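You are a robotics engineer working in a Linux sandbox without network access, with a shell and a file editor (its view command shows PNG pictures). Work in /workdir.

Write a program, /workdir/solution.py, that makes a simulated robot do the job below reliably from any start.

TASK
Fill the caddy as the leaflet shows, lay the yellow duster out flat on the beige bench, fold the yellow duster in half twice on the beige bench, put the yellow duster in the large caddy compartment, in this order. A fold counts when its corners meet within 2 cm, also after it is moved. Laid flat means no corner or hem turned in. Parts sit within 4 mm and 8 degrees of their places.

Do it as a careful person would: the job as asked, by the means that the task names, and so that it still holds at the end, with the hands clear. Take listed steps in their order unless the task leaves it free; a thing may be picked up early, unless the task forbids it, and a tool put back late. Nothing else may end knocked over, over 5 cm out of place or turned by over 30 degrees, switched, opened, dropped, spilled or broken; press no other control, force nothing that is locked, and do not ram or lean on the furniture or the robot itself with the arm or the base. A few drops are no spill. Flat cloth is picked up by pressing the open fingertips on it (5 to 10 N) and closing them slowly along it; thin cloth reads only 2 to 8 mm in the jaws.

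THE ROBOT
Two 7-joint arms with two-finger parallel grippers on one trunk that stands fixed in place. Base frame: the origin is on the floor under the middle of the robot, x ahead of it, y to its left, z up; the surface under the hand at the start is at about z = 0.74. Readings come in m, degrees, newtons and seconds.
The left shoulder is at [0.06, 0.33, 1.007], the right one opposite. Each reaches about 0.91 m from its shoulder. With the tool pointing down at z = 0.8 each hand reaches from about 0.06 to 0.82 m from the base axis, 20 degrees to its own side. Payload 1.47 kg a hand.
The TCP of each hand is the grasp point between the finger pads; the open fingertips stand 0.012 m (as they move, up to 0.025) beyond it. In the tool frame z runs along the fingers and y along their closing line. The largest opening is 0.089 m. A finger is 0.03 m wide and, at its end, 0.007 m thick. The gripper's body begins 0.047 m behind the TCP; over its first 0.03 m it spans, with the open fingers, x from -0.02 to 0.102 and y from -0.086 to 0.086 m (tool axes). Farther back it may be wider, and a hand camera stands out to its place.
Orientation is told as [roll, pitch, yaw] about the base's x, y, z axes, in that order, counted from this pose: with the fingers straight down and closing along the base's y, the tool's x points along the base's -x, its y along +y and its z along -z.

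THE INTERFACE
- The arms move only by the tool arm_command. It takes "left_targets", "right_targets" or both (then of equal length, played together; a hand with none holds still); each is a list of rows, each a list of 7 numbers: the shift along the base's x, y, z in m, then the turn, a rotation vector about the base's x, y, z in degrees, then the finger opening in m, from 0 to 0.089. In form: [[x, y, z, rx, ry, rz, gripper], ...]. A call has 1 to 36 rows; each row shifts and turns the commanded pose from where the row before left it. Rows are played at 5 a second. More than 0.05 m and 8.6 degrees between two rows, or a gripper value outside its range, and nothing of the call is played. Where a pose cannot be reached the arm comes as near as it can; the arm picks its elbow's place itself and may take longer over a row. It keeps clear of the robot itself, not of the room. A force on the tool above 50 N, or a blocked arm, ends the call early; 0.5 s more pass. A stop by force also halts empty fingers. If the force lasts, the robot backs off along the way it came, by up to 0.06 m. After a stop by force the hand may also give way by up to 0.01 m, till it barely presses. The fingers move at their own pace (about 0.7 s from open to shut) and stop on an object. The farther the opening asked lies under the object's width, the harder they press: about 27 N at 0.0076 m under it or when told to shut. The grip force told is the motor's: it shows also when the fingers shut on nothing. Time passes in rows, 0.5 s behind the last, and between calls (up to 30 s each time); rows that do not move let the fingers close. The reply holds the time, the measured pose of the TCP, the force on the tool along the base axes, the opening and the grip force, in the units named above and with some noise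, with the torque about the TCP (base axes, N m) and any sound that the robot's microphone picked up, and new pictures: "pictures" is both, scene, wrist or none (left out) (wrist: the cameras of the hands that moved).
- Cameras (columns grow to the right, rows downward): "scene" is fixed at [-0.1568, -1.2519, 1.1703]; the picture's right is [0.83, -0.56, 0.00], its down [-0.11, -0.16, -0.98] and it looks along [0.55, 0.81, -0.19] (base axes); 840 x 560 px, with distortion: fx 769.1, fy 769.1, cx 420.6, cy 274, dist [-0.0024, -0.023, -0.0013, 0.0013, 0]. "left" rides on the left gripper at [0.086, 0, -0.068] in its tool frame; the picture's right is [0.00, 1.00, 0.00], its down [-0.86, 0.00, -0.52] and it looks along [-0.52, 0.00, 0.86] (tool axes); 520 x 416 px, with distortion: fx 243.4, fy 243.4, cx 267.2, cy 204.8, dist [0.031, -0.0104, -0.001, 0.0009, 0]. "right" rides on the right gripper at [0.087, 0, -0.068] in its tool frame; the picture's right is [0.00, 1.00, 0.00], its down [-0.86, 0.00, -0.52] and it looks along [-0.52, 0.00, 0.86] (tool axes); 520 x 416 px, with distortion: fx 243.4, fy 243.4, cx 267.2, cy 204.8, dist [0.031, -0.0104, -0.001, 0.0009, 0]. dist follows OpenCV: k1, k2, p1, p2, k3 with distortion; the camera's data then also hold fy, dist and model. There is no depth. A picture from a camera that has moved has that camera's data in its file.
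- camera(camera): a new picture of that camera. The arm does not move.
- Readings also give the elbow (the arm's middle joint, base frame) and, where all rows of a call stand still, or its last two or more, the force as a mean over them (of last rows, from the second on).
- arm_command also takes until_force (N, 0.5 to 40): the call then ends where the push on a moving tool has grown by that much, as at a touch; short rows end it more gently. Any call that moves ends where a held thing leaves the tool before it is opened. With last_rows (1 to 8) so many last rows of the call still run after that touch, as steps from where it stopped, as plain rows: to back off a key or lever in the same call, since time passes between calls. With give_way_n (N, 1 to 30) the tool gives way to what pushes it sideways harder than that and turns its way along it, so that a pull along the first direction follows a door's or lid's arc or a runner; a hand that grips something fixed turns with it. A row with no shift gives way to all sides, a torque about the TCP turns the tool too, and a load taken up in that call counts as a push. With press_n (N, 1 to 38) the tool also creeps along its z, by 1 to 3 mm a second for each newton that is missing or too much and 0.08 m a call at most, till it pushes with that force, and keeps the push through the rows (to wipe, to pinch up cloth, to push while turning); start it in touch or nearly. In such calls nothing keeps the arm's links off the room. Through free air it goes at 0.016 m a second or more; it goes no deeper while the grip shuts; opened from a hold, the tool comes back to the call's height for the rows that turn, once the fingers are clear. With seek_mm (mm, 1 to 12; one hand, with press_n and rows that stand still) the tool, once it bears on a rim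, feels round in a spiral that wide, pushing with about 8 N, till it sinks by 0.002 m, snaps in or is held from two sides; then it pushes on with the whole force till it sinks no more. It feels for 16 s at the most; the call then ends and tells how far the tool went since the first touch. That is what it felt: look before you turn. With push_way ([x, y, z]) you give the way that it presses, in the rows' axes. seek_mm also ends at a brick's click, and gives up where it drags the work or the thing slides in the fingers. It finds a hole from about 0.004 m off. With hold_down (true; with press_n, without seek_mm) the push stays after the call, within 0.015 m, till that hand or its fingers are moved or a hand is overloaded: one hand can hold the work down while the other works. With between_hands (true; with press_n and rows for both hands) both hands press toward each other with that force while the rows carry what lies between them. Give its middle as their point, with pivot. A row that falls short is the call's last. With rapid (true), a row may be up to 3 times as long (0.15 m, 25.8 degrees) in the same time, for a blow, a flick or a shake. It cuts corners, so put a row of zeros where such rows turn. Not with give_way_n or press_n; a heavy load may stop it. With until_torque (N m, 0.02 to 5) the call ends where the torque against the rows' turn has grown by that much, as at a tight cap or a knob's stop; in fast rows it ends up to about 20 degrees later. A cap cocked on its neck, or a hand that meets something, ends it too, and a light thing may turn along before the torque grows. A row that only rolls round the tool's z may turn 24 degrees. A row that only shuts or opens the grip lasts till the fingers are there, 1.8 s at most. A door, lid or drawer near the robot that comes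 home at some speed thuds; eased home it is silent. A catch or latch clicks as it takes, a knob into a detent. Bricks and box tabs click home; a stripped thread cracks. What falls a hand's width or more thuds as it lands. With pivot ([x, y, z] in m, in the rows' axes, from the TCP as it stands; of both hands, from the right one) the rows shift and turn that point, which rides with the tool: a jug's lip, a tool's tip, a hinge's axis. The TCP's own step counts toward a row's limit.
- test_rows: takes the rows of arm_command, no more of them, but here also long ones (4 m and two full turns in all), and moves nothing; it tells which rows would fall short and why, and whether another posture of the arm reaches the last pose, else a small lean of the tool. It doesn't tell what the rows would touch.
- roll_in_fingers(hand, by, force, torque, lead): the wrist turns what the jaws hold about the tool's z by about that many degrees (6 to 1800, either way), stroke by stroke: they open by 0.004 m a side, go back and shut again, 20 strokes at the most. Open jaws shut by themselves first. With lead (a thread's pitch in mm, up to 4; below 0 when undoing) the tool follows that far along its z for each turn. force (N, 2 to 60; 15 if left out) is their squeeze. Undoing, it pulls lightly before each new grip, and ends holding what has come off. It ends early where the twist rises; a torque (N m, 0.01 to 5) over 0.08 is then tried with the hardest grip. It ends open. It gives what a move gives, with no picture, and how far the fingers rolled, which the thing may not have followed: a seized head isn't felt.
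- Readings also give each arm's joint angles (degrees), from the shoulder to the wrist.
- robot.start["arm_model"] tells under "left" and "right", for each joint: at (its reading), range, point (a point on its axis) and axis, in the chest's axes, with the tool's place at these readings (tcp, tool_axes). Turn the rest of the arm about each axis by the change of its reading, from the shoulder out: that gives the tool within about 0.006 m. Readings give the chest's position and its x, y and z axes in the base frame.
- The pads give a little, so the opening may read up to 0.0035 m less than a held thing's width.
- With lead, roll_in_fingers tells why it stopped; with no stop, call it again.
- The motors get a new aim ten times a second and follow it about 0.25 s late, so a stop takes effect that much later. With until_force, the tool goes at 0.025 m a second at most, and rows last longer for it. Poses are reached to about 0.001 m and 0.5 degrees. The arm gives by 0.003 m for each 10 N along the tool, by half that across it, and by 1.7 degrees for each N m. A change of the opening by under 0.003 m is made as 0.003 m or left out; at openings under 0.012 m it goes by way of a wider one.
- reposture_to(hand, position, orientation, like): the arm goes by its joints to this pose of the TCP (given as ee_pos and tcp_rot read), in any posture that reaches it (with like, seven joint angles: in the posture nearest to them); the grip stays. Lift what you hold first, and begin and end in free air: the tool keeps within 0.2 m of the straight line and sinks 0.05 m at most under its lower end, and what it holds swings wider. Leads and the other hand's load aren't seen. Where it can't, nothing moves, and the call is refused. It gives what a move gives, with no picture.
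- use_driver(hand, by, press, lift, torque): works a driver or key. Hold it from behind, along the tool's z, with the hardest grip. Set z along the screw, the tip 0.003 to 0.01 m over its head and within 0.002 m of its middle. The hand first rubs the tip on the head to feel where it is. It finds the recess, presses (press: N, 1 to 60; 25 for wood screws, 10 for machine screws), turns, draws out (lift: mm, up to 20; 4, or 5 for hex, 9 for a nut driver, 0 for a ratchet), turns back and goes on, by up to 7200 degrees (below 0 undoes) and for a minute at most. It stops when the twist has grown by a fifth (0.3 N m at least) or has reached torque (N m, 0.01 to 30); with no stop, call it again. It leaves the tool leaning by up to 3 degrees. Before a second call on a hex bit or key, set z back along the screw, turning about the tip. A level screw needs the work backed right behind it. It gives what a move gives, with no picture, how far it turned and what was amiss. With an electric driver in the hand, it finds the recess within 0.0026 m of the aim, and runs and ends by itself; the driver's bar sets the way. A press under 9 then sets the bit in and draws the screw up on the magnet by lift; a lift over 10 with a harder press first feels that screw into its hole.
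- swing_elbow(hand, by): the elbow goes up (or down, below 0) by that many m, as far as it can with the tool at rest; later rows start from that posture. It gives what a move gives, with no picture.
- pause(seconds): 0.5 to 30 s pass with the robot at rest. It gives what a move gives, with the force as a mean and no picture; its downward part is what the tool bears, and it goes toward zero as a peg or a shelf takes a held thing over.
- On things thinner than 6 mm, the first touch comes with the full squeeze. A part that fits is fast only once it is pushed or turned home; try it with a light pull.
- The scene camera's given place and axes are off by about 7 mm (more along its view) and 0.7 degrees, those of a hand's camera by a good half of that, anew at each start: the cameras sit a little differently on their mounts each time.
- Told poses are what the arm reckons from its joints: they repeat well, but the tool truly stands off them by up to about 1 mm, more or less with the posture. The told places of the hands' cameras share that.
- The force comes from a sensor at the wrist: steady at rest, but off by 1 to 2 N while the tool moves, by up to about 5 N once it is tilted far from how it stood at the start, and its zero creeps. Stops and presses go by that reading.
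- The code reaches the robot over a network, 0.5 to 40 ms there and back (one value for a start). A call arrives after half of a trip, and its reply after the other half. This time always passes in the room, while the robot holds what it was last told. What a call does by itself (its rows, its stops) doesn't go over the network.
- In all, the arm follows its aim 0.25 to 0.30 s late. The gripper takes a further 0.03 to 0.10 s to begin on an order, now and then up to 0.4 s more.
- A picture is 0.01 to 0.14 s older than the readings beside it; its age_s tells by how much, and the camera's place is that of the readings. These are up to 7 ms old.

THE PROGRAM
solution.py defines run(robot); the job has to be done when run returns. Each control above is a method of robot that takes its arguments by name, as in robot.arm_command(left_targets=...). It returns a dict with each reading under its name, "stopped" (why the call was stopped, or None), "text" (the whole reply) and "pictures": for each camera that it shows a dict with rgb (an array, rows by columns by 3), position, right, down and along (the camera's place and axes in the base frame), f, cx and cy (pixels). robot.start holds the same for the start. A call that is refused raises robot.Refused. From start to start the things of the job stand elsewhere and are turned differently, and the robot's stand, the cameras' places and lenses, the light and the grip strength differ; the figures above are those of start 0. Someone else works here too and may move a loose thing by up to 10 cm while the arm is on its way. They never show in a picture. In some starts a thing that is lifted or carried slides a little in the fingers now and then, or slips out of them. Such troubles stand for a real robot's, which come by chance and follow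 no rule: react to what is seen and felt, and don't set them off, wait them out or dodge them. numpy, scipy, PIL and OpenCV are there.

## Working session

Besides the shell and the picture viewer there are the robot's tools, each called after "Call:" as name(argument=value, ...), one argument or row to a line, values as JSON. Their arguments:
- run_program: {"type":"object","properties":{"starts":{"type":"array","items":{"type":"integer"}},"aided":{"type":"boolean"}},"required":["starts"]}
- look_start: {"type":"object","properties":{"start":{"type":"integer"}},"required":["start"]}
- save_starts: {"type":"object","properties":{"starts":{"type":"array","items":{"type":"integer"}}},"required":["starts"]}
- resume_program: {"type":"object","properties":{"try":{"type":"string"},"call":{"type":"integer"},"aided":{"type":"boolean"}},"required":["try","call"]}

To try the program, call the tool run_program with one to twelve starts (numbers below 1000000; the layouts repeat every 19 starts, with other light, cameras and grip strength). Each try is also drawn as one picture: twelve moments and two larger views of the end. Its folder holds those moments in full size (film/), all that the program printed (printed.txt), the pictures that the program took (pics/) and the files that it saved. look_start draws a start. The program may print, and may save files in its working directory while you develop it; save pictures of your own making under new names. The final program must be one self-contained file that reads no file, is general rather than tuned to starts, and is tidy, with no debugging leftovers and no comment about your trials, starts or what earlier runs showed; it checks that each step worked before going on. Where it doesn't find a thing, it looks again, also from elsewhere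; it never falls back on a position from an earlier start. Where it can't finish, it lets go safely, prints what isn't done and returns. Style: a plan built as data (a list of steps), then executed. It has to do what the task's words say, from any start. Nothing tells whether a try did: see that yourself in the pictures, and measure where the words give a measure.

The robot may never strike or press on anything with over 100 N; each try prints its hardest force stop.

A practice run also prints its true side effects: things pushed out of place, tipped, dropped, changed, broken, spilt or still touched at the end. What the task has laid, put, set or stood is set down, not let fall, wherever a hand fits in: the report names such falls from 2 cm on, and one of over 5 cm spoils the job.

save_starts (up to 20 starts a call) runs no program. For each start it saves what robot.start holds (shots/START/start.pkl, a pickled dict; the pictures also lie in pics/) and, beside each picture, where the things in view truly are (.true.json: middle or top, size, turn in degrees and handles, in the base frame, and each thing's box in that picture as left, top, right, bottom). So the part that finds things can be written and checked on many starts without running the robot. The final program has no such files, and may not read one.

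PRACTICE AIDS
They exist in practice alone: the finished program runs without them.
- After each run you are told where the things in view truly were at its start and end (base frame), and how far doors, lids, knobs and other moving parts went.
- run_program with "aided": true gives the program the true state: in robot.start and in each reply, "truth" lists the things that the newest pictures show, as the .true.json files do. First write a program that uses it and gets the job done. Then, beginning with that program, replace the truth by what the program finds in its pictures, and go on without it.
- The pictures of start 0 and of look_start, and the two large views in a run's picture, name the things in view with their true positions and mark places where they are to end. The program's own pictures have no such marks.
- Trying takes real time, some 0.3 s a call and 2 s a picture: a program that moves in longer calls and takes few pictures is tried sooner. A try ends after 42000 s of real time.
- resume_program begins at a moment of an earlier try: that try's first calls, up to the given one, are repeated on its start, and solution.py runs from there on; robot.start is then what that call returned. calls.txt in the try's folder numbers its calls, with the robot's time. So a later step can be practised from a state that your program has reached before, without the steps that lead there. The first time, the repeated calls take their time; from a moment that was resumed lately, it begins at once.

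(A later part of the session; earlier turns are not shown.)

```bash
cd /workdir && cat src/00_head.py src/10_hands.py src/20_view.py
```

```text
"""Fill a cleaning caddy, then spread, fold and stow a duster, with two arms and their hand cameras."""
import copy
import math
from contextlib import suppress
from dataclasses import dataclass, replace
from functools import partial
from itertools import pairwise, permutations, product
from typing import Callable

import cv2
import numpy as np
from scipy import ndimage
from scipy.optimize import least_squares
from scipy.spatial import ConvexHull, cKDTree
from scipy.spatial.transform import Rotation

LEFT, RIGHT = HANDS = ("left", "right")
SHOULDER = {LEFT: np.array([0.06, 0.33, 1.007]), RIGHT: np.array([0.06, -0.33, 1.007])}
TOOL_DOWN = np.diag([-1.0, 1.0, -1.0])
CAMERA_IN_TOOL = np.array([0.086, 0.0, -0.068])
CAMERA_TILT = 31.0
OPEN = 0.089
AHEAD, ACROSS, UP = np.eye(3)

BENCH, BENCH_DEPTH = 0.74, 0.6
BEIGE = np.array([1.08, 1.0, 0.82])
CADDY_HALF = np.array([0.103, 0.153])
CADDY_FLOOR = BENCH + 0.003
CADDY_RIM = BENCH + 0.05
CLEAR = BENCH + 0.21


class Trouble(Exception):
    """A step could not be done."""


class Lost(Trouble):
    """Something is not where it was thought to be, in the hand or on the bench."""


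# ---------------------------------------------------------------- geometry

def vec(*values):
    return np.array(values, float)


def at(point, z):
    return vec(point[0], point[1], z)


def heading(degrees):
    return vec(math.cos(math.radians(degrees)), math.sin(math.radians(degrees)), 0.0)


def bearing(vector):
    return math.degrees(math.atan2(vector[1], vector[0]))


def level(vector):
    """The horizontal unit vector along the given one."""
    return at(vector, 0.0) / max(math.hypot(vector[0], vector[1]), 1e-9)


def left_of(vector):
    return vec(-vector[1], vector[0], 0.0)


def norm(vector):
    return float(np.linalg.norm(vector))


def wrap(degrees, period=360.0):
    return (degrees + period / 2) % period - period / 2


def turn(vector):
    return Rotation.from_rotvec(vector, degrees=True).as_matrix()


def tool(yaw, pitch=0.0, roll=0.0):
    """The tool's axes; the camera is on the side opposite to the yaw's heading."""
    return Rotation.from_euler("xyz", [roll, pitch, yaw], degrees=True).as_matrix() @ TOOL_DOWN


def leaning(yaw, lean):
    return turn(at(lean, 0.0)) @ tool(yaw)


def yaw_and_lean(axes):
    back = -axes[:, 2]
    lean = level(np.cross(UP, back)) * math.degrees(math.atan2(math.hypot(back[0], back[1]), back[2]))
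    return bearing(-(turn(-lean) @ axes)[:, 0]), lean


def tip_length(opening):
    """How far the fingertips stand beyond the TCP."""
    return math.sqrt(0.055 ** 2 - (opening / 2 - 0.009) ** 2) - 0.030


def box(xs, ys, zs):
    return np.array([(x, y, z) for x in xs for y in ys for z in zs], float)


def rings(*profile, count=24):
    """Points on circles about the z axis, each given by its radius and its height over the bench."""
    return np.array([heading(angle) * radius + UP * (BENCH + height)
                     for radius, height in profile for angle in np.arange(count) * 360 / count])


def gripper_blocks(opening):
    """Blocks in the tool's frame that hold the pads, fingers, knuckles and links, the body, wrist and camera."""
    pad, finger, knuckle = opening / 2 + vec(0.007, 0.012, 0.032)
    link, tip = opening * 0.4 + 0.051, tip_length(opening)
    return np.array([[(-0.016, 0.016), (-pad, pad), (-0.02, tip)],
                     [(-0.016, 0.016), (-finger, finger), (-0.02, tip - 0.009)],
                     [(-0.016, 0.016), (-knuckle, knuckle), (-0.035, -0.01)],
                     [(-0.016, 0.016), (-link, link), (-0.1, -0.03)],
                     [(-0.03, 0.03), (-0.054, 0.054), (-0.1, -0.045)],
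                     [(-0.053, 0.04), (-0.05, 0.05), (-0.2, -0.085)],
                     [(0.03, 0.108), (-0.013, 0.013), (-0.125, -0.058)]])


def finger_parts(opening):
    """The corners, in the tool's frame, of what the hand's camera sees of both fingers."""
    parts = []
    for (xs, (_, outer), zs), inner in zip(gripper_blocks(opening), vec(0.5, 0.5, 0.5, 0.25) * opening):
        parts += [box(xs, (side * inner, side * outer), zs) for side in (-1, 1)]
    return parts


def gripper_corners(place, axes, opening):
    return np.concatenate([box(*block) for block in gripper_blocks(opening)]) @ axes.T + place


def gripper_gaps(place, axes, opening, points, first_block=0):
    """Each point's distance from the gripper."""
    blocks, local = gripper_blocks(opening)[first_block:], ((points - place) @ axes)[:, None]
    beyond = np.maximum(blocks[:, :, 0] - local, local - blocks[:, :, 1])
    return (np.linalg.norm(np.maximum(beyond, 0), axis=2) + np.minimum(beyond.max(2), 0)).min(1)


@dataclass
class Pose:
    """A place and a turn on the bench, or so much above it."""
    x: float
    y: float
    yaw: float
    lift: float = 0.0

    @property
    def centre(self):
        return vec(self.x, self.y, self.lift)

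    @property
    def axes(self):
        return turn(UP * self.yaw)

    def world(self, points):
        return np.asarray(points, float) @ self.axes.T + self.centre

    def local(self, points):
        return (np.asarray(points, float) - self.centre) @ self.axes

    def then(self, inner):
        """The pose on the bench of something given in this one's frame."""
        return Pose(*self.world(inner.centre)[:2], self.yaw + inner.yaw, self.lift + inner.lift)

    def sees(self, other):
        """The other pose in this one's frame."""
        x, y, lift = self.local(other.centre)
        return Pose(x, y, wrap(other.yaw - self.yaw), lift)


@dataclass
class Lie:
    """Any place and turn of a thing: where its own point `own` is, and its axes."""
    middle: np.ndarray
    axes: np.ndarray
    own: np.ndarray

    @property
    def centre(self):
        return at(self.middle, 0.0)

    def world(self, points):
        return (points - self.own) @ self.axes.T + self.middle

    def shifted(self, shift):
        return replace(self, middle=self.middle + shift)


# ---------------------------------------------------------------- moving

class Arm:
    """The joints of one arm, to choose postures with the elbow upright and to foresee reach."""

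    def __init__(self, hand, model, chest):
        self.hand = hand
        self.side = 1 if hand == LEFT else -1
        self.rest = np.array(model["at"], float)
        self.points = np.array([*model["point"], model["tcp"]], float) + chest
        self.spins = np.array(model["axis"], float)
        self.axes = np.array(model["tool_axes"], float).T

    def outward(self, place):
        return bearing(place - SHOULDER[self.hand])

    def forward(self, joints):
        """The joints' places and the TCP, the joints' axes, and the tool's axes."""
        points, spins, axes = self.points.copy(), self.spins.copy(), np.eye(3)
        for k, own in enumerate(turn(self.spins * (joints - self.rest)[:, None])):
            spins[k] = axes @ self.spins[k]
            axes = axes @ own
            points[k + 1] = points[k] + axes @ (self.points[k + 1] - self.points[k])
        return points, spins, axes @ self.axes

    def solve(self, place, axes):
        """Joint angles for the pose, well within the joints' ends and with the hand off the shoulder; or None."""
        out = self.outward(place - 0.25 * axes[:, 2])
        wrist = (yaw_and_lean(axes)[0] - out) % 360 - 180
        joints, free = vec(-self.side * out, 10, 0, 105, 0, 65, self.side * wrist), [0, 1, 3, 4, 5, 6]
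        for _ in range(25):
            points, spins, now = self.forward(joints)
            error = np.concatenate([place - points[7], 0.3 * Rotation.from_matrix(axes @ now.T).as_rotvec()])
            if norm(error) < 1e-4:
                fine = 42 < joints[3] < min(170, 232 + joints[1]) and joints[5] > 12 and abs(joints[6]) < 165
                return joints if fine and abs(joints[4]) < 90 else None
            slopes = np.hstack([np.cross(spins, points[7] - points[:7]), 0.3 * spins])[free].T
            change = np.degrees(np.linalg.solve(slopes.T @ slopes + 2e-5 * np.eye(6), slopes.T @ error))
            joints[free] += change * min(1.0, 25 / np.abs(change).max())
        return None

    def drawn_in(self, joints, distance):
        """The posture with the tool so much nearer to the shoulder, if there is one."""
        points, _, axes = self.forward(joints)
        nearer = self.solve(points[7] - distance * heading(self.outward(points[7])), axes) if distance else None
        return joints if nearer is None else nearer

    def leftmost(self, joints, play=0.0):
        """How far the housings of the elbow, given so much play, and of the wrist stand out along y."""
        points, spins, _ = self.forward(joints)
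        return max(points[k, 1] + length * spins[k, 1] + radius * math.sqrt(max(1 - spins[k, 1] ** 2, 0)) + more
                   for k, length, radius, more in ((3, 0.13, 0.045, play), (5, 0.088, 0.035, 0.0)))


@dataclass
class Aim:
    """A waypoint of one hand; what is left out stays as it is."""
    place: np.ndarray = None
    axes: np.ndarray = None
    opening: float = None


class Hands:
    """Both arms: their latest readings, their moves and their cameras."""

    def __init__(self, robot):
        self.robot = robot
        self.reading = robot.start
        self.arm = {hand: Arm(hand, robot.start["arm_model"][hand], robot.start["chest position"]) for hand in HANDS}
        self.aim = {hand: Aim(self.place(hand), self.axes(hand), OPEN) for hand in HANDS}
        self.mount = {hand: np.zeros(6) for hand in HANDS}
        self.gains = {hand: np.ones(3) for hand in HANDS}
        self.walls = SHOULDER[LEFT][:2] + vec(0.75, 0.2)
        self.walls[1] -= min(self.wall_gap(LEFT, self.joints(LEFT), OPEN), 0)

    def place(self, hand):
        return np.array(self.reading[hand + "_ee_pos"], float)

    def axes(self, hand):
        roll, pitch, yaw = self.reading[hand + "_tcp_rot"]
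        return tool(yaw, pitch, roll)

    def force(self, hand):
        return np.array(self.reading.get(hand + "_mean force", self.reading[hand + "_wrist_force"]), float)

    def width(self, hand):
        return self.reading[hand + "_grip_width"]

    def squeeze(self, hand):
        return self.reading[hand + "_grip_force"]

    def joints(self, hand):
        return np.array(self.reading[hand + "_joint angles"], float)

    def plan(self, paths, step, spin):
        """Rows along the waypoints. The wrist turns the way that keeps the camera from facing its shoulder."""
        rows, state = {hand: [] for hand in paths}, {}
        for hand in paths:
            yaw, lean = yaw_and_lean(self.aim[hand].axes)
            wound = self.arm[hand].outward(self.place(hand)) + 180 + self.arm[hand].side * self.joints(hand)[6]
            state[hand] = (self.aim[hand].place, wound + wrap(yaw - wound), lean, self.aim[hand].opening)
        for aims in zip(*paths.values()):
            before, count = dict(state), 1
            for hand, aim in zip(paths, aims):
                place, yaw, lean, opening = state[hand]
                place = place if aim.place is None else aim.place
                if aim.axes is not None:
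                    (yaw, lean), out = yaw_and_lean(aim.axes), self.arm[hand].outward(place)
                    yaw = out + (yaw - out) % 360
                state[hand] = (place, yaw, lean, opening if aim.opening is None else aim.opening)
                angle = math.hypot(yaw - before[hand][1], norm(lean - before[hand][2]))
                count = max(count, math.ceil(max(norm(place - before[hand][0]) / step, angle / spin) - 1e-6))
            for hand in paths:
                (start, yaw0, lean0, _), (place, yaw, lean, opening) = before[hand], state[hand]
                stages = [leaning(yaw0 + (yaw - yaw0) * k, lean0 + (lean - lean0) * k)
                          for k in np.linspace(0, 1, count + 1)]
                for last, following in pairwise(stages):
                    twist = Rotation.from_matrix(following @ last.T).as_rotvec(degrees=True)
                    rows[hand].append([float(value) for value in (*(place - start) / count, *twist, opening)])
        return rows

    def note_aim(self, hand, place, axes, opening):
        """Keeps track of the commanded pose, from which rows count; the readings take out its drift."""
        shift, twist = self.place(hand) - place, Rotation.from_matrix(self.axes(hand) @ axes.T).as_rotvec(degrees=True)
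        trust = 1.0 if norm(shift) > 0.002 or norm(twist) > 1.0 else 0.3
        self.aim[hand] = Aim(place + trust * shift, turn(trust * twist) @ axes, opening)

    def play(self, rows, **options):
        """Plays the rows; tells whether all of them were played."""
        for first in range(0, len(next(iter(rows.values()))), 36):
            parts = {hand: its_rows[first:first + 36] for hand, its_rows in rows.items()}
            self.reading = self.robot.arm_command(**{hand + "_targets": parts[hand] for hand in parts}, **options)
            for hand, part in parts.items():
                passed = [(self.aim[hand].place, self.aim[hand].axes)]
                for row in np.repeat(part, 10, 0) / 10:
                    passed.append((passed[-1][0] + row[:3], turn(row[3:6]) @ passed[-1][1]))
                if self.reading["stopped"]:
                    passed.sort(key=lambda pose: -norm(pose[0] - self.place(hand)))
                self.note_aim(hand, *passed[-1], part[-1][6])
            if self.reading["stopped"] or "out of reach" in self.reading["text"]:
                return False
        return True

    def move(self, paths, step=0.04, spin=8.0, **options):
        return self.play(self.plan(paths, step, spin), **options)

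    def go(self, hand, *aims, **options):
        return self.move({hand: aims}, **options)

    def shift(self, hand, offset, **options):
        return self.go(hand, Aim(self.aim[hand].place + offset), **options)

    def wait(self, hands, rows=2):
        return self.move({hand: [Aim()] * rows for hand in hands})

    def grip(self, hands, opening, rows=3):
        return self.move({hand: [Aim(opening=opening)] * rows for hand in hands})

    def wall_gap(self, hand, joints, opening, play=0.0):
        """How far the arm stays from the wall behind the bench and from the one at its left end."""
        points, _, axes = self.arm[hand].forward(joints)
        gaps = self.walls - gripper_corners(points[7], axes, opening)[:, :2]
        return min(gaps.min(), self.walls[1] - self.arm[hand].leftmost(joints, play))

    def posture(self, hand, place, axes, opening=OPEN):
        """Joint angles for the pose that keep the arm off the walls even if its elbow drifts; or None."""
        joints = self.arm[hand].solve(place, axes)
        return joints if joints is not None and self.wall_gap(hand, joints, opening, 0.025) > 0 else None

    def route(self, hand, start, goal, opening):
        """The postures to pass between two; near a wall the arm first swings or draws away from it."""
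        options = []
        for draw, swing in product((0, 0.05, 0.1), range(0, 50, 5)):
            detour = [self.arm[hand].drawn_in(joints, draw) + swing * np.eye(7)[0] for joints in (start, goal)]
            way = [start, *detour, goal] if swing or draw else [start, goal]
            gaps = [self.wall_gap(hand, stage, opening) for leg in pairwise(way) for stage in np.linspace(*leg, 14)]
            options.append((min(gaps), way))
            if min(gaps) >= min(gaps[0], gaps[-1], 0):
                return way
        return max(options, key=lambda option: option[0])[1]

    def travel(self, hand, place, axes):
        """A long way through free air, by the joints; tells whether the hand kept what it held.

        A way that is refused is gone in rows, but only where the elbow has room to swing out."""
        goal = self.arm[hand].solve(place, axes)
        if goal is None:
            raise Trouble(f"the {hand} hand cannot reach {np.round(place, 2)}")
        for joints in self.route(hand, self.joints(hand), goal, self.aim[hand].opening)[1:]:
            points, _, its_axes = self.arm[hand].forward(joints)
            angles = Rotation.from_matrix(its_axes @ TOOL_DOWN).as_euler("xyz", degrees=True)
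            try:
                self.reading = self.robot.reposture_to(hand=hand, position=points[7].tolist(),
                                                       orientation=angles.tolist(), like=joints.tolist())
                self.note_aim(hand, points[7], its_axes, self.aim[hand].opening)
            except self.robot.Refused as refusal:
                if min(self.wall_gap(hand, end, 0.0, 0.12) for end in (self.joints(hand), joints)) < 0:
                    raise Lost(f"the {hand} arm finds no way beside the wall") from refusal
                self.go(hand, Aim(points[7], its_axes))
            if "left the tool" in str(self.reading["stopped"]):
                return False
            if self.reading["stopped"]:
                raise Lost(f"something is in the way of the {hand} hand")
        return True

    def rise(self, hand, z=CLEAR):
        """Goes up to the height; where the arm is too short for that, it draws in on the way."""
        place, path = self.aim[hand].place, []
        for height in np.arange(z, place[2] + 0.004, -0.03)[::-1]:
            for _ in range(3):
                if self.arm[hand].solve(at(place, height), self.axes(hand)) is None and norm(place[:2]) > 0.6:
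                    place = place + 0.01 * level(SHOULDER[hand] - place)
            path.append(Aim(at(place, height)))
        return not path or self.go(hand, *path)

    def rise_and_open(self, hand):
        """Goes up and opens the fingers wide, after a step away from the walls if they need the room."""
        self.rise(hand)
        lack = np.maximum(gripper_corners(self.place(hand), self.axes(hand), OPEN)[:, :2].max(0) - self.walls, 0)
        self.go(hand, Aim(self.aim[hand].place - at(lack, 0.0)), *[Aim(opening=OPEN)] * 2)

    def come_down_to(self, hand, place, axes):
        """Travels at a clear height to above the pose, or as near to that as the arm reaches, and goes down to it."""
        over = at(place, max(place[2], CLEAR + 0.1 * (1 + axes[2, 2])))
        for _ in range(10):
            if self.arm[hand].solve(over, axes) is None:
                over = over + 0.01 * level(SHOULDER[hand] - place)
        self.rise(hand)
        return self.travel(hand, over, axes) and (norm(over - place) < 0.001 or self.go(hand, Aim(place, axes)))

    def holds(self, hand):
        return self.width(hand) > 0.0015 and self.squeeze(hand) > 1.2

    def let_go(self, hand):
        """Sets down what the hand may hold, right under it, and opens it."""
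        if self.holds(hand):
            self.go(hand, Aim(at(self.aim[hand].place, BENCH + 0.03)), step=0.004, until_force=3.0)
            self.grip([hand], min(self.width(hand) + 0.025, OPEN))

    def park(self, hand):
        self.rise(hand)
        self.travel(hand, SHOULDER[hand] + vec(0.33, -0.2 * (hand == RIGHT), 0.05), tool(180.0))

    def look(self, hand):
        fingers = [part @ self.axes(hand).T + self.place(hand) for part in finger_parts(self.width(hand))]
        return View(self.robot.camera(camera=hand)["pictures"][hand], self.mount[hand], self.gains[hand], fingers)

    def balance(self, hand, view, bench):
        """Takes the colour cast out of the camera's pictures, by points that mostly lie on bare bench."""
        pixels = view.project(bench)
        if view.shows(pixels).any():
            colour = np.median(view.sample(view.smooth, pixels)[view.shows(pixels)], 0)
            self.gains[hand] *= BEIGE * colour[1] / colour

    def look_from(self, hand, place, axes):
        """A picture taken at rest with the tool at that pose."""
        self.rise(hand)
        self.travel(hand, place, axes)
        self.wait([hand], 1)
        return self.look(hand)

    def look_at(self, hand, target, yaw, slant, distance):
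        """A picture of the target along about that heading and that far from straight down; None if out of reach."""
        for change, its_slant in product((0, 15, -15, 30, -30), np.radians((slant, slant - 8))):
            sight = heading(yaw + change) * math.sin(its_slant) - UP * math.cos(its_slant)
            axes = tool(yaw + change, max(CAMERA_TILT - 8 - slant, 0))
            place = target - distance * sight - axes @ CAMERA_IN_TOOL
            place = place - sight * max(CLEAR - place[2], 0) / -sight[2]
            if self.posture(hand, place, axes) is not None:
                return self.look_from(hand, place, axes)
        return None

# ---------------------------------------------------------------- pictures

class View:
    """A hand camera's picture; `mount` corrects the camera's told place (3 in m) and axes (3 in degrees)."""

    def __init__(self, picture, mount, gains, fingers):
        self.picture = picture
        self.mount = mount
        self.rgb = np.float32(picture["rgb"] * gains)
        self.focal = vec(picture["f"], picture.get("fy", picture["f"]))
        self.middle = vec(picture["cx"], picture["cy"])
        self.dist = np.asarray(picture.get("dist", np.zeros(5)), float)
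        self.size = vec(self.rgb.shape[1], self.rgb.shape[0])
        self.smooth = cv2.GaussianBlur(self.rgb, (0, 0), 0.8)
        self.light = self.smooth.mean(2)
        self.fingers = fingers
        self.blank()

    def frame(self, mount=None):
        mount = self.mount if mount is None else mount
        axes = np.column_stack([self.picture[key] for key in ("right", "down", "along")])
        return self.picture["position"] + axes @ mount[:3], axes @ turn(mount[3:])

    @property
    def eye(self):
        return self.frame()[0]

    def project(self, points, mount=None):
        eye, axes = self.frame(mount)
        seen = (np.asarray(points) - eye) @ axes
        depth = np.maximum(seen[..., 2], 1e-3)
        x, y = np.clip(seen[..., 0] / depth, -2, 2), np.clip(seen[..., 1] / depth, -2, 2)
        k1, k2, p1, p2, k3 = self.dist
        r2 = np.minimum(x * x + y * y, 3.0)
        gain = 1 + r2 * (k1 + r2 * (k2 + r2 * k3))
        bent = np.stack([x * gain + 2 * p1 * x * y + p2 * (r2 + 2 * x * x),
                         y * gain + 2 * p2 * x * y + p1 * (r2 + 2 * y * y)], -1)
        return bent * self.focal + self.middle

    def silhouette(self, bodies, margin):
        """The pixels that the bodies, each given by its points, cover or come near."""
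        image = np.zeros(self.light.shape, np.uint8)
        for points in bodies:
            hull = cv2.convexHull(np.rint(self.project(points)).astype(np.int32))
            cv2.fillConvexPoly(image, hull, 1)
            cv2.polylines(image, [hull], True, 1, 2 * margin)
        return image > 0

    def blank(self):
        """Marks the gripper as hiding what lies behind it."""
        self.clear = ~self.silhouette(self.fingers, 7)
        self.clear[int(0.89 * self.size[1]):] = False
        return self

    def without(self, bodies=(), pixels=False):
        """The same picture with the bodies and the marked pixels blanked out as well."""
        view = copy.copy(self)
        view.clear = self.clear & ~(self.silhouette(bodies, 3) | pixels)
        return view

    def shows(self, pixels):
        """Which pixels lie in the picture, off the gripper and off what is blanked out."""
        return np.all((pixels >= 1) & (pixels <= self.size - 2), -1) & (self.sample(self.clear, pixels) > 0.5)

    def share(self, colour):
        """For each pixel, from 0 to 1, how surely it has the colour."""
        return np.clip((self.smooth @ colour / (self.light + 12) - 0.1) / 0.14, 0, 1)

    def sample(self, image, pixels):
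        flat = np.asarray(pixels, np.float32).reshape(-1, 2)
        padded = np.concatenate([flat, np.zeros((-len(flat) % 1000, 2), np.float32)]).reshape(-1, 1000, 2)
        values = cv2.remap(np.asarray(image, np.float32), padded, None, cv2.INTER_LINEAR)
        return values.reshape(-1, *image.shape[2:])[:len(flat)].reshape(*pixels.shape[:-1], *image.shape[2:])


def grid(centre, half, step, z):
    """Points on a level, indexed by x, then y."""
    xs = centre[0] + np.arange(-round(half[0] / step), round(half[0] / step) + 1) * step
    ys = centre[1] + np.arange(-round(half[1] / step), round(half[1] / step) + 1) * step
    x, y = np.meshgrid(xs, ys, indexing="ij")
    return np.stack([x, y, np.full_like(x, z)], -1)


def peak(profiles):
    """Where each row of values is highest, between the samples, and how high."""
    rows = np.arange(len(profiles))
    best = np.clip(np.argmax(profiles, 1), 1, profiles.shape[1] - 2)
    low, top, high = (profiles[rows, best + k] for k in (-1, 0, 1))
    return best + np.clip((low - high) / np.minimum(2 * (low + high - 2 * top), -1e-6), -1, 1), top
```

```bash
cd /workdir && cat src/60_caddy.py src/90_plan.py
```

```text
# ---------------------------------------------------------------- filling the caddy

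SLOT_SIDEWAYS = (0.0008, -0.0008, 0.0016, -0.0016, 0.0025, -0.0025)
SLOT_LENGTHWISE = (0.0022, -0.0022, 0.0045, -0.0045, 0.0)
MEETING = Aim(vec(0.42, 0.02, 1.01), tool(-90, -45))


class Packer:
    """Moves the kit's parts with the left hand."""

    def __init__(self, hands, scene):
        self.hands = hands
        self.scene = scene
        self.shunned, self.doubted, self.drags = None, None, 0

    def fit(self, part):
        """Brings the part to its place in the caddy and checks it there."""
        scene, corrections = self.scene, 0
        for _ in range(24):
            missing, lie = self.missing_before(part), scene.fallen.get(part)
            try:
                if not lie and part not in scene.where:
                    scene.hunt(part)
                elif missing and not (lie and scene.in_caddy(lie.middle)):
                    self.fit(missing[0])
                elif lie:
                    self.rescue(part)
                elif not self.placed(part):
                    self.move(part)
                elif self.sits_right(part, corrections):
                    return
                else:
                    corrections += 1
                    (self.correct if part in LOOSE and corrections % 4 else self.move)(part)
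            except Lost as lost:
                print(f"Looking again: {lost}.")
                scene.forget(part)
        raise Trouble(f"the {part.name} is not in its place")

    def review(self):
        """Checks that the loose parts are still in their places; puts right what is not, and checks again."""
        self.hands.rise_and_open(LEFT)
        for _ in range(2):
            views = self.views_of(CLEANER)
            astray = [part for part in LOOSE if not (self.measure(part, views) and self.within(part, 0.0027, 6))]
            if not astray:
                return
            for part in astray:
                self.fit(part)

    def within(self, part, distance, angle):
        miss = self.scene.home(part).sees(self.scene.where[part])
        return norm(miss.centre) < distance and abs(wrap(miss.yaw, 180 if part in DIVIDERS else 360)) < angle

    def placed(self, part):
        return part in self.scene.where and self.within(part, 0.015, 25)

    def missing_before(self, part):
        return [earlier for earlier in KIT[:KIT.index(part)] if not self.placed(earlier)]

    def views_of(self, part):
        """Pictures of a part's place in the caddy from three sides, by which the caddy is found anew."""
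        target = at(self.scene.home(part).centre, BENCH + 0.06)
        out = self.hands.arm[LEFT].outward(target)
        views = self.scene.close_ups(target, (60 - out, 180, 300 - out))
        self.scene.measure_caddy(views)
        return views

    def measure(self, part, views):
        """Measures how the part stands at about its last known place; tells whether it does."""
        scene = self.scene
        if part not in scene.where or not scene.follow(part, views, 8):
            return False
        pose = scene.where[part]
        if part.shape.round:
            yaw, strength = label_yaw(part.shape, scene.uncovered(views, pose.centre, part), pose)
            log('label',round(strength,2))  #DEV
            pose.yaw = yaw if strength > 0.2 else pose.yaw
        log('SITS',part.name,scene.home(part).sees(pose),'true',terr(part,tpose('caddy').then(part.home)))  #DEV
        return True

    def sits_right(self, part, corrections):
        if not self.measure(part, self.views_of(part)):
            raise Lost(f"the {part.name} does not stand where it was put")
        ease = 1.8 if part in DIVIDERS else min(1 + 0.25 * corrections, 1.5)
        return self.within(part, 0.0018 * ease, 4 * ease)

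    def choose(self, part):
        scene = self.scene
        return choose_grip(self.hands, part, scene.where[part], part.turned_to(scene.home(part)), scene.obstacles(part))

    def move(self, part):
        """Takes a standing part and puts it in its place. One that cannot be taken so is treated as fallen."""
        hands, scene = self.hands, self.scene
        views = scene.read_label(part) if part.shape.round else []
        choice = self.choose(part)
        if choice is None:
            pose = scene.where.pop(part)
            scene.fallen[part] = Lie(pose.world(part.shape.middle), pose.axes, part.shape.middle)
            return
        grip, goal, lift = choice
        log('PLAN',part.name,scene.where[part],goal,lift,grip.point,yaw_and_lean(grip.axes))  #DEV
        self.take(part, grip, lift, views)
        tin(hands,part,grip,'lifted')  #DEV
        hands.travel(LEFT, *grip.on(goal, lift))
        self.put(part, grip, scene.caddy.sees(goal), lift)

    def take(self, part, grip, lift, views):
        """Takes a standing part, after looks on the way down; where they were wrong before, it goes by the search."""
        hands, scene = self.hands, self.scene
        planned = scene.where[part]
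        found_again = self.doubted and norm(self.doubted.centre - planned.centre) < 0.003
        if hands.posture(LEFT, *grip.on(planned, 0.05), OPEN) is None:
            hands.grip([LEFT], grip.jaws.approach)
        hands.come_down_to(LEFT, *grip.on(planned, 0.12))
        for up in (0.12, 0.05):
            hands.go(LEFT, Aim(*grip.on(scene.where[part], up)), Aim())
            view = hands.look(LEFT)
            if not scene.follow(part, [view]) or norm(scene.where[part].centre - planned.centre) > 0.008:
                self.doubted = scene.where[part] = planned
                if not found_again:
                    raise Lost(f"the {part.name} is not where it was")
        if views:
            scene.follow(part, [view, *views])
        pose = scene.where[part]
        hands.grip([LEFT], grip.jaws.approach, 4)
        if part in DIVIDERS and room_for(grip, pose, scene.caddy.world(CADDY.body)) < 0.003:
            self.lower(grip, pose, [(0.023, 0.002)], 3.0)
            for opening in (0.024, 0.034, grip.jaws.approach):
                hands.grip([LEFT], opening)
        self.close_on(part, grip, pose)
        self.lift_off(part, grip, pose, lift)

    def close_on(self, part, grip, pose):
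        if self.lower(grip, pose, [(0.0, 0.004)], 3.0) > 0.004:
            raise Lost(f"the fingers do not get down round the {part.name}")
        self.hands.grip([LEFT], grip.jaws.shut, 4)
        tin(self.hands,part,grip,'gripped')  #DEV

    def lift_off(self, part, grip, pose, lift):
        """Lifts the part, unless it is so heavy that it must be taking something else along."""
        hands, start = self.hands, self.hands.aim[LEFT].place
        self.scene.forget(part)
        unloaded = min(hands.force(LEFT)[2], 0.0)
        hands.shift(LEFT, UP * 0.03, step=0.01)
        log('LOAD',part.name,round(unloaded-hands.force(LEFT)[2],1),hands.force(LEFT)[2])  #DEV
        if unloaded - hands.force(LEFT)[2] > (5.0 if part.shape.round else 2.0):
            hands.go(LEFT, Aim(start), step=0.005)
            hands.grip([LEFT], grip.jaws.approach)
            raise Lost(f"the {part.name} is stuck")
        hands.go(LEFT, Aim(*grip.on(pose, lift)))
        self.check_hold(part, grip)

    def check_hold(self, part, grip, hand=LEFT):
        if self.hands.holds(hand) and self.hands.width(hand) > grip.jaws.width + 0.008:
            self.hands.let_go(hand)
        if not self.hands.holds(hand):
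            log('LOST',part.name,self.hands.place(hand),self.hands.width(hand),self.hands.squeeze(hand))  #DEV
            raise Lost(f"the {part.name} is not in the hand")

    def lower(self, grip, pose, stages, force):
        """Lowers the tool through the stages (height, step a row) until it touches; tells its height over the pose."""
        place, axes = grip.on(pose)
        heights = [self.hands.aim[LEFT].place[2] - place[2]]
        self.hands.go(LEFT, Aim(place + UP * heights[0], axes))
        for height, step in stages:
            heights += list(np.linspace(heights[-1], height, max(math.ceil((heights[-1] - height) / step), 0) + 1)[1:])
        self.hands.go(LEFT, *[Aim(place + UP * height) for height in heights], until_force=force)
        return self.hands.place(LEFT)[2] - place[2]

    def slot_in(self, part, grip, inside):
        """Feels for the slot: first lengthwise past the caddy's rim, then sideways between the ribs."""
        hands, goal = self.hands, self.scene.caddy.then(inside)
        ribs = 0.043 if part is LONG else 0.021
        if part is not LONG:
            off_wall = self.scene.caddy.then(replace(inside, y=inside.y + 0.002))
            self.lower(grip, off_wall, [(0.04, 0.003), (0.034, 0.005)], 2.0)
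        sideways, lengthwise, offset = list(SLOT_SIDEWAYS), list(SLOT_LENGTHWISE), Pose(0, 0, 0)
        while True:
            height = self.lower(grip, goal.then(offset), [(ribs + 0.007, 0.002), (ribs - 0.004, 0.0008)], 2.0)
            if not hands.reading["stopped"]:
                height = self.lower(grip, goal.then(offset), [(0.01, 0.003), (-0.005, 0.0015)], 4.0)
            log('DOWN',part.name,offset,round(height,4),hands.reading['left_torque'])  #DEV
            self.check_hold(part, grip)
            if height < 0.012:
                return True
            hands.shift(LEFT, UP * max(ribs + 0.004 - height, 0.007 if height > 0.041 else 0.004))
            if height > max(ribs + 0.0025, 0.041) and lengthwise:
                offset.y = lengthwise.pop(0)
            elif sideways:
                offset.x = sideways.pop(0)
            else:
                return False

    def sight_caddy(self, part, grip, inside, lift):
        """Finds the caddy anew from above the part's place, with the part in the hand."""
        hands = self.hands
        hands.go(LEFT, Aim(*grip.on(self.scene.caddy.then(inside), lift)), Aim())
        held = grip.holding(part.shape.body, hands.place(LEFT), hands.axes(LEFT))
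        return self.scene.find_caddy([hands.look(LEFT).without([held])])

    def sink(self, part, grip, inside):
        """Lowers the part into its place; tells whether it got down there."""
        goal = self.scene.caddy.then(inside)
        self.hands.go(LEFT, Aim(*grip.on(goal, 0.09)), Aim(*grip.on(goal, 0.068)))
        self.check_hold(part, grip)
        if part in DIVIDERS:
            return self.slot_in(part, grip, inside)
        return self.lower(grip, goal, [(0.016, 0.005), (-0.005, 0.0015)], 2.0) < 0.035

    def put(self, part, grip, inside, lift):
        self.check_hold(part, grip)
        seen = any(self.sight_caddy(part, grip, inside, height) for height in (min(lift, 0.1), 0.15))
        if seen and self.sink(part, grip, inside):
            self.release(part, grip, self.scene.caddy.then(inside))
        else:
            tin(self.hands,part,grip,'blocked')  #DEV
            self.lift_off(part, grip, self.scene.caddy.then(inside), 0.12)
            self.set_aside(part, grip)

    def release(self, part, grip, goal):
        hands = self.hands
        tin(hands,part,grip,'down')  #DEV
        self.check_hold(part, grip)
        hands.grip([LEFT], grip.jaws.width + (0.005 if part is PAD else 0.01))
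        hands.shift(LEFT, UP * 0.04, step=0.02)
        hands.go(LEFT, Aim(*grip.on(goal, 0.12), OPEN))
        self.scene.where[part] = goal

    def correct(self, part):
        """Shifts a loose part that stands nearly right, without lifting it out."""
        choice = self.choose(part)
        if choice is None:
            return
        (grip, goal, _), start = choice, self.scene.where[part]
        self.hands.come_down_to(LEFT, *grip.on(start, 0.06))
        self.hands.grip([LEFT], grip.jaws.approach, 4)
        self.close_on(part, grip, start)
        self.hands.go(LEFT, Aim(*grip.on(start, 0.005)), Aim(*grip.on(goal, 0.005)), step=0.003, spin=4.0)
        self.lower(grip, goal, [(-0.005, 0.001)], 2.0)
        self.release(part, grip, goal)

    def rescue(self, part):
        """Brings a fallen part a move nearer to standing on a free spot."""
        lie, plans = self.scene.fallen[part], Rescue(self.hands, self.scene, part, self.shunned)
        move, self.shunned = plans.first_move(lie), None
        if move is None:
            return self.make_room(part, lie, plans)
        grip, goal, lift = move
        self.shunned = grip.jaws
        log('RESCUE',part.name,grip.jaws,grip.point,yaw_and_lean(grip.on(lie)[1]),goal and (goal.middle,yaw_and_lean(grip.on(goal)[1])),lift)  #DEV
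        if not self.reach_for(grip, lie, 0.007 * (grip.jaws is EDGES)):
            raise Lost(f"the fingers do not get down round the {part.name}")
        if self.hands.reading["stopped"]:
            growth = tip_length(grip.jaws.width) - tip_length(grip.jaws.approach)
            self.hands.shift(LEFT, (0.001 - growth) * self.hands.axes(LEFT)[:, 2])
        self.hands.grip([LEFT], grip.jaws.shut, 4)
        tin(self.hands,part,grip,'gripped')  #DEV
        stance, upright = stance_of(part.shape, lie, 25)
        if stance == 0 and part in DIVIDERS:
            lie = replace(lie.shifted(UP * 0.002), axes=upright)
            self.hands.go(LEFT, Aim(*grip.on(lie)), step=0.003, spin=3.0)
        self.lift_off(part, grip, lie, lift or 0.09)
        self.shunned = None
        tin(self.hands,part,grip,'lifted')  #DEV
        if goal is None:
            return self.put_from_edges(part, grip)
        self.hands.travel(LEFT, *grip.on(goal, lift))
        self.set_down(part, grip, goal)

    def make_room(self, part, lie, plans):
        """Draws a part to where it has more room, or takes out a divider that hems it in."""
        scene, drag = self.scene, plans.freeing_drag(lie)
        hemmed_in = part in DIVIDERS and scene.in_caddy(lie.middle) and scene.caddy.local(lie.middle)[1] < LONG.home.y
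        for neighbour in filter(self.placed, DIVIDERS[::-1]) if hemmed_in and not drag else ():
            choice = self.choose(neighbour)
            if choice:
                log('CLEAR',neighbour.name)  #DEV
                self.take(neighbour, choice[0], choice[2], [])
                return self.set_aside(neighbour, choice[0])
        drag, self.drags = drag or plans.roomiest_drag(lie), self.drags + 1
        if drag is None or self.drags > 8:
            raise Trouble(f"the {part.name} lies where it cannot be taken")
        self.drag(part, lie, *drag)

    def reach_for(self, grip, lie, beyond):
        """Goes to the grip along the tool's axis, and so much beyond, or to a touch; tells whether it got near."""
        hands, (place, axes) = self.hands, grip.on(lie)
        hands.rise(LEFT)
        hands.grip([LEFT], grip.jaws.approach, 4)
        hands.come_down_to(LEFT, place - 0.05 * axes[:, 2], axes)
        ways = np.concatenate([np.arange(-0.046, -0.015, 0.004), np.linspace(-0.015, beyond, 20)])
        hands.go(LEFT, *[Aim(place + way * axes[:, 2]) for way in ways], until_force=2.5)
        short = (place - hands.place(LEFT)) @ axes[:, 2]
        log('REACH',round(short,4),hands.reading['stopped'])  #DEV
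        if short > 0.009:
            hands.go(LEFT, Aim(place - 0.05 * axes[:, 2]), step=0.01)
        return short <= 0.009

    def drag(self, part, lie, touch, shift):
        """Draws a part along with the shut fingertips. Where a divider sticks, its edges are not to be tried."""
        hands = self.hands
        log('DRAG',part.name,shift,yaw_and_lean(touch.on(lie)[1]))  #DEV
        if self.reach_for(touch, lie, 0.022):
            hands.shift(LEFT, shift, step=0.004, press_n=2.0, push_way=[0, 0, -1])
            hands.shift(LEFT, UP * 0.04, step=0.01)
        hands.rise_and_open(LEFT)
        self.scene.study(part, lie.middle + shift)
        if part in self.scene.fallen and norm(self.scene.fallen[part].middle - lie.middle) < 0.004:
            self.shunned = EDGES

    def put_from_edges(self, part, edges):
        """Brings a divider that is held by its edges to its place, or sets it aside if its turn has not come."""
        home = self.scene.home(part)
        choice = choose_grip(self.hands, part, home, [home], self.scene.obstacles(part),
                             lambda grip: overhangs(part.shape, grip)[1] > 0.057)
        if choice is None:
            raise Trouble(f"the place of the {part.name} cannot be reached")
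        faces, _, lift = choice
        self.hand_over(part, edges, faces)
        if self.missing_before(part):
            return self.set_aside(part, faces)
        self.hands.come_down_to(LEFT, *faces.on(home, lift))
        self.put(part, faces, part.home, lift)

    def hand_over(self, part, edges, faces):
        """The right hand takes a divider by its end and turns it cut corners down, and the left changes its grip."""
        hands, shape, (toward, _, deeper) = self.hands, part.shape, MEETING.axes.T
        near_end, far_end = (MEETING.place + way * shape.body[:, 1].max() * toward for way in (1, -1))
        hold, flat = far_end - (tip_length(FACES.width) - 0.018) * toward, turn(toward * -90) @ tool(90, -45)
        hands.come_down_to(LEFT, *edges.on(Lie(MEETING.place, MEETING.axes @ np.round(edges.axes).T, shape.middle)))
        self.check_hold(part, edges)
        try:
            hands.grip([RIGHT], 0.04)
            hands.come_down_to(RIGHT, hold - 0.06 * toward, flat)
            hands.go(RIGHT, Aim(hold), step=0.004, until_force=3.0)
            hands.grip([RIGHT], 0.0, 4)
            self.check_hold(part, faces, RIGHT)
            hands.grip([LEFT], EDGES.approach + 0.006)
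            hands.shift(LEFT, -0.05 * hands.axes(LEFT)[:, 2], step=0.015)
            hands.go(LEFT, Aim(near_end - 0.05 * toward - 0.07 * deeper, MEETING.axes), Aim())
            beyond, side = read_end(hands.look(LEFT), near_end, MEETING.axes)
            upright = MEETING.axes @ tool(yaw_and_lean(faces.axes)[0]).T
            place, axes = faces.on(Lie(MEETING.place + beyond * toward, upright, shape.middle))
            hands.move({RIGHT: [Aim(hold, turn(toward * 90 * side) @ flat)],
                        LEFT: [Aim(place - 0.05 * axes[:, 2], axes, 0.03)]})
            hands.go(LEFT, Aim(place), step=0.004, until_force=3.0)
            hands.grip([LEFT], 0.0, 4)
            if hands.holds(LEFT):
                hands.grip([RIGHT], 0.03)
            hands.shift(RIGHT, -0.07 * toward, step=0.015)
        finally:
            hands.let_go(RIGHT)
            hands.park(RIGHT)
        self.check_hold(part, faces)
        tin(hands,part,faces,'handed')  #DEV

    def set_aside(self, part, grip):
        """Stands the part in the hand on a free spot, to be taken anew from there."""
        goal = Rescue(self.hands, self.scene, part).stand_for(grip)
        log('ASIDE',part.name,goal.middle,yaw_and_lean(grip.on(goal)[1]))  #DEV
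        self.hands.come_down_to(LEFT, *grip.on(goal, 0.09))
        self.set_down(part, grip, goal)

    def set_down(self, part, grip, goal):
        """Sets the part down on a free spot. A divider first settles on its edge between the loosened fingers."""
        hands = self.hands
        self.check_hold(part, grip)
        self.lower(grip, goal, [(0.03, 0.005), (-0.015, 0.0015)], 2.0)
        tin(hands,part,grip,'down')  #DEV
        self.check_hold(part, grip)
        for opening in (0.007, 0.0, 0.007) if part in DIVIDERS else ():
            hands.grip([LEFT], opening)
        hands.grip([LEFT], grip.jaws.approach, 4)
        hands.shift(LEFT, -0.05 * hands.axes(LEFT)[:, 2], step=0.01)
        hands.rise_and_open(LEFT)
        self.scene.study(part, goal.middle)


# ---------------------------------------------------------------- the job

@dataclass
class Step:
    """One step of the job. Its action checks its own result; if that fails, the job goes back to the step named."""
    name: str
    action: Callable
    again_from: str = None


def make_plan(scene, packer, folder):
    survey, spread = "find the kit", "lay the duster out flat"
    return [Step(survey, scene.survey, again_from=survey),
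            *[Step(f"put the {part.name} in its place", partial(packer.fit, part)) for part in KIT],
            Step("check the filled caddy", packer.review),
            Step(spread, folder.spread, again_from=spread),
            Step("fold the duster in half", folder.halve, again_from=spread),
            Step("fold the duster in half again", folder.quarter, again_from=spread),
            Step("put the duster in the large compartment", folder.stow, again_from=spread),
            Step("check the caddy once more", packer.review)]


def execute(plan, retries=5):
    """Works through the plan; gives the steps that are not done."""
    names, index = [step.name for step in plan], 0
    while index < len(plan):
        try:
            log('STEP',names[index])  #DEV
            plan[index].action()
            index += 1
        except Trouble as trouble:
            print(f"Could not {names[index]}: {trouble}.")
            if plan[index].again_from is None or retries == 0:
                break
            index, retries = names.index(plan[index].again_from), retries - 1
    return names[index:]


def run(robot):
    hands = Hands(robot)
    scene = Scene(hands)
    hands.park(RIGHT)
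    undone = execute(make_plan(scene, Packer(hands, scene), Folder(hands, scene)))
    for hand in HANDS:
        with suppress(Trouble):
            hands.let_go(hand)
            hands.park(hand)
    print("Not done: " + "; ".join(undone) + "." if undone else "The job is done.")
```

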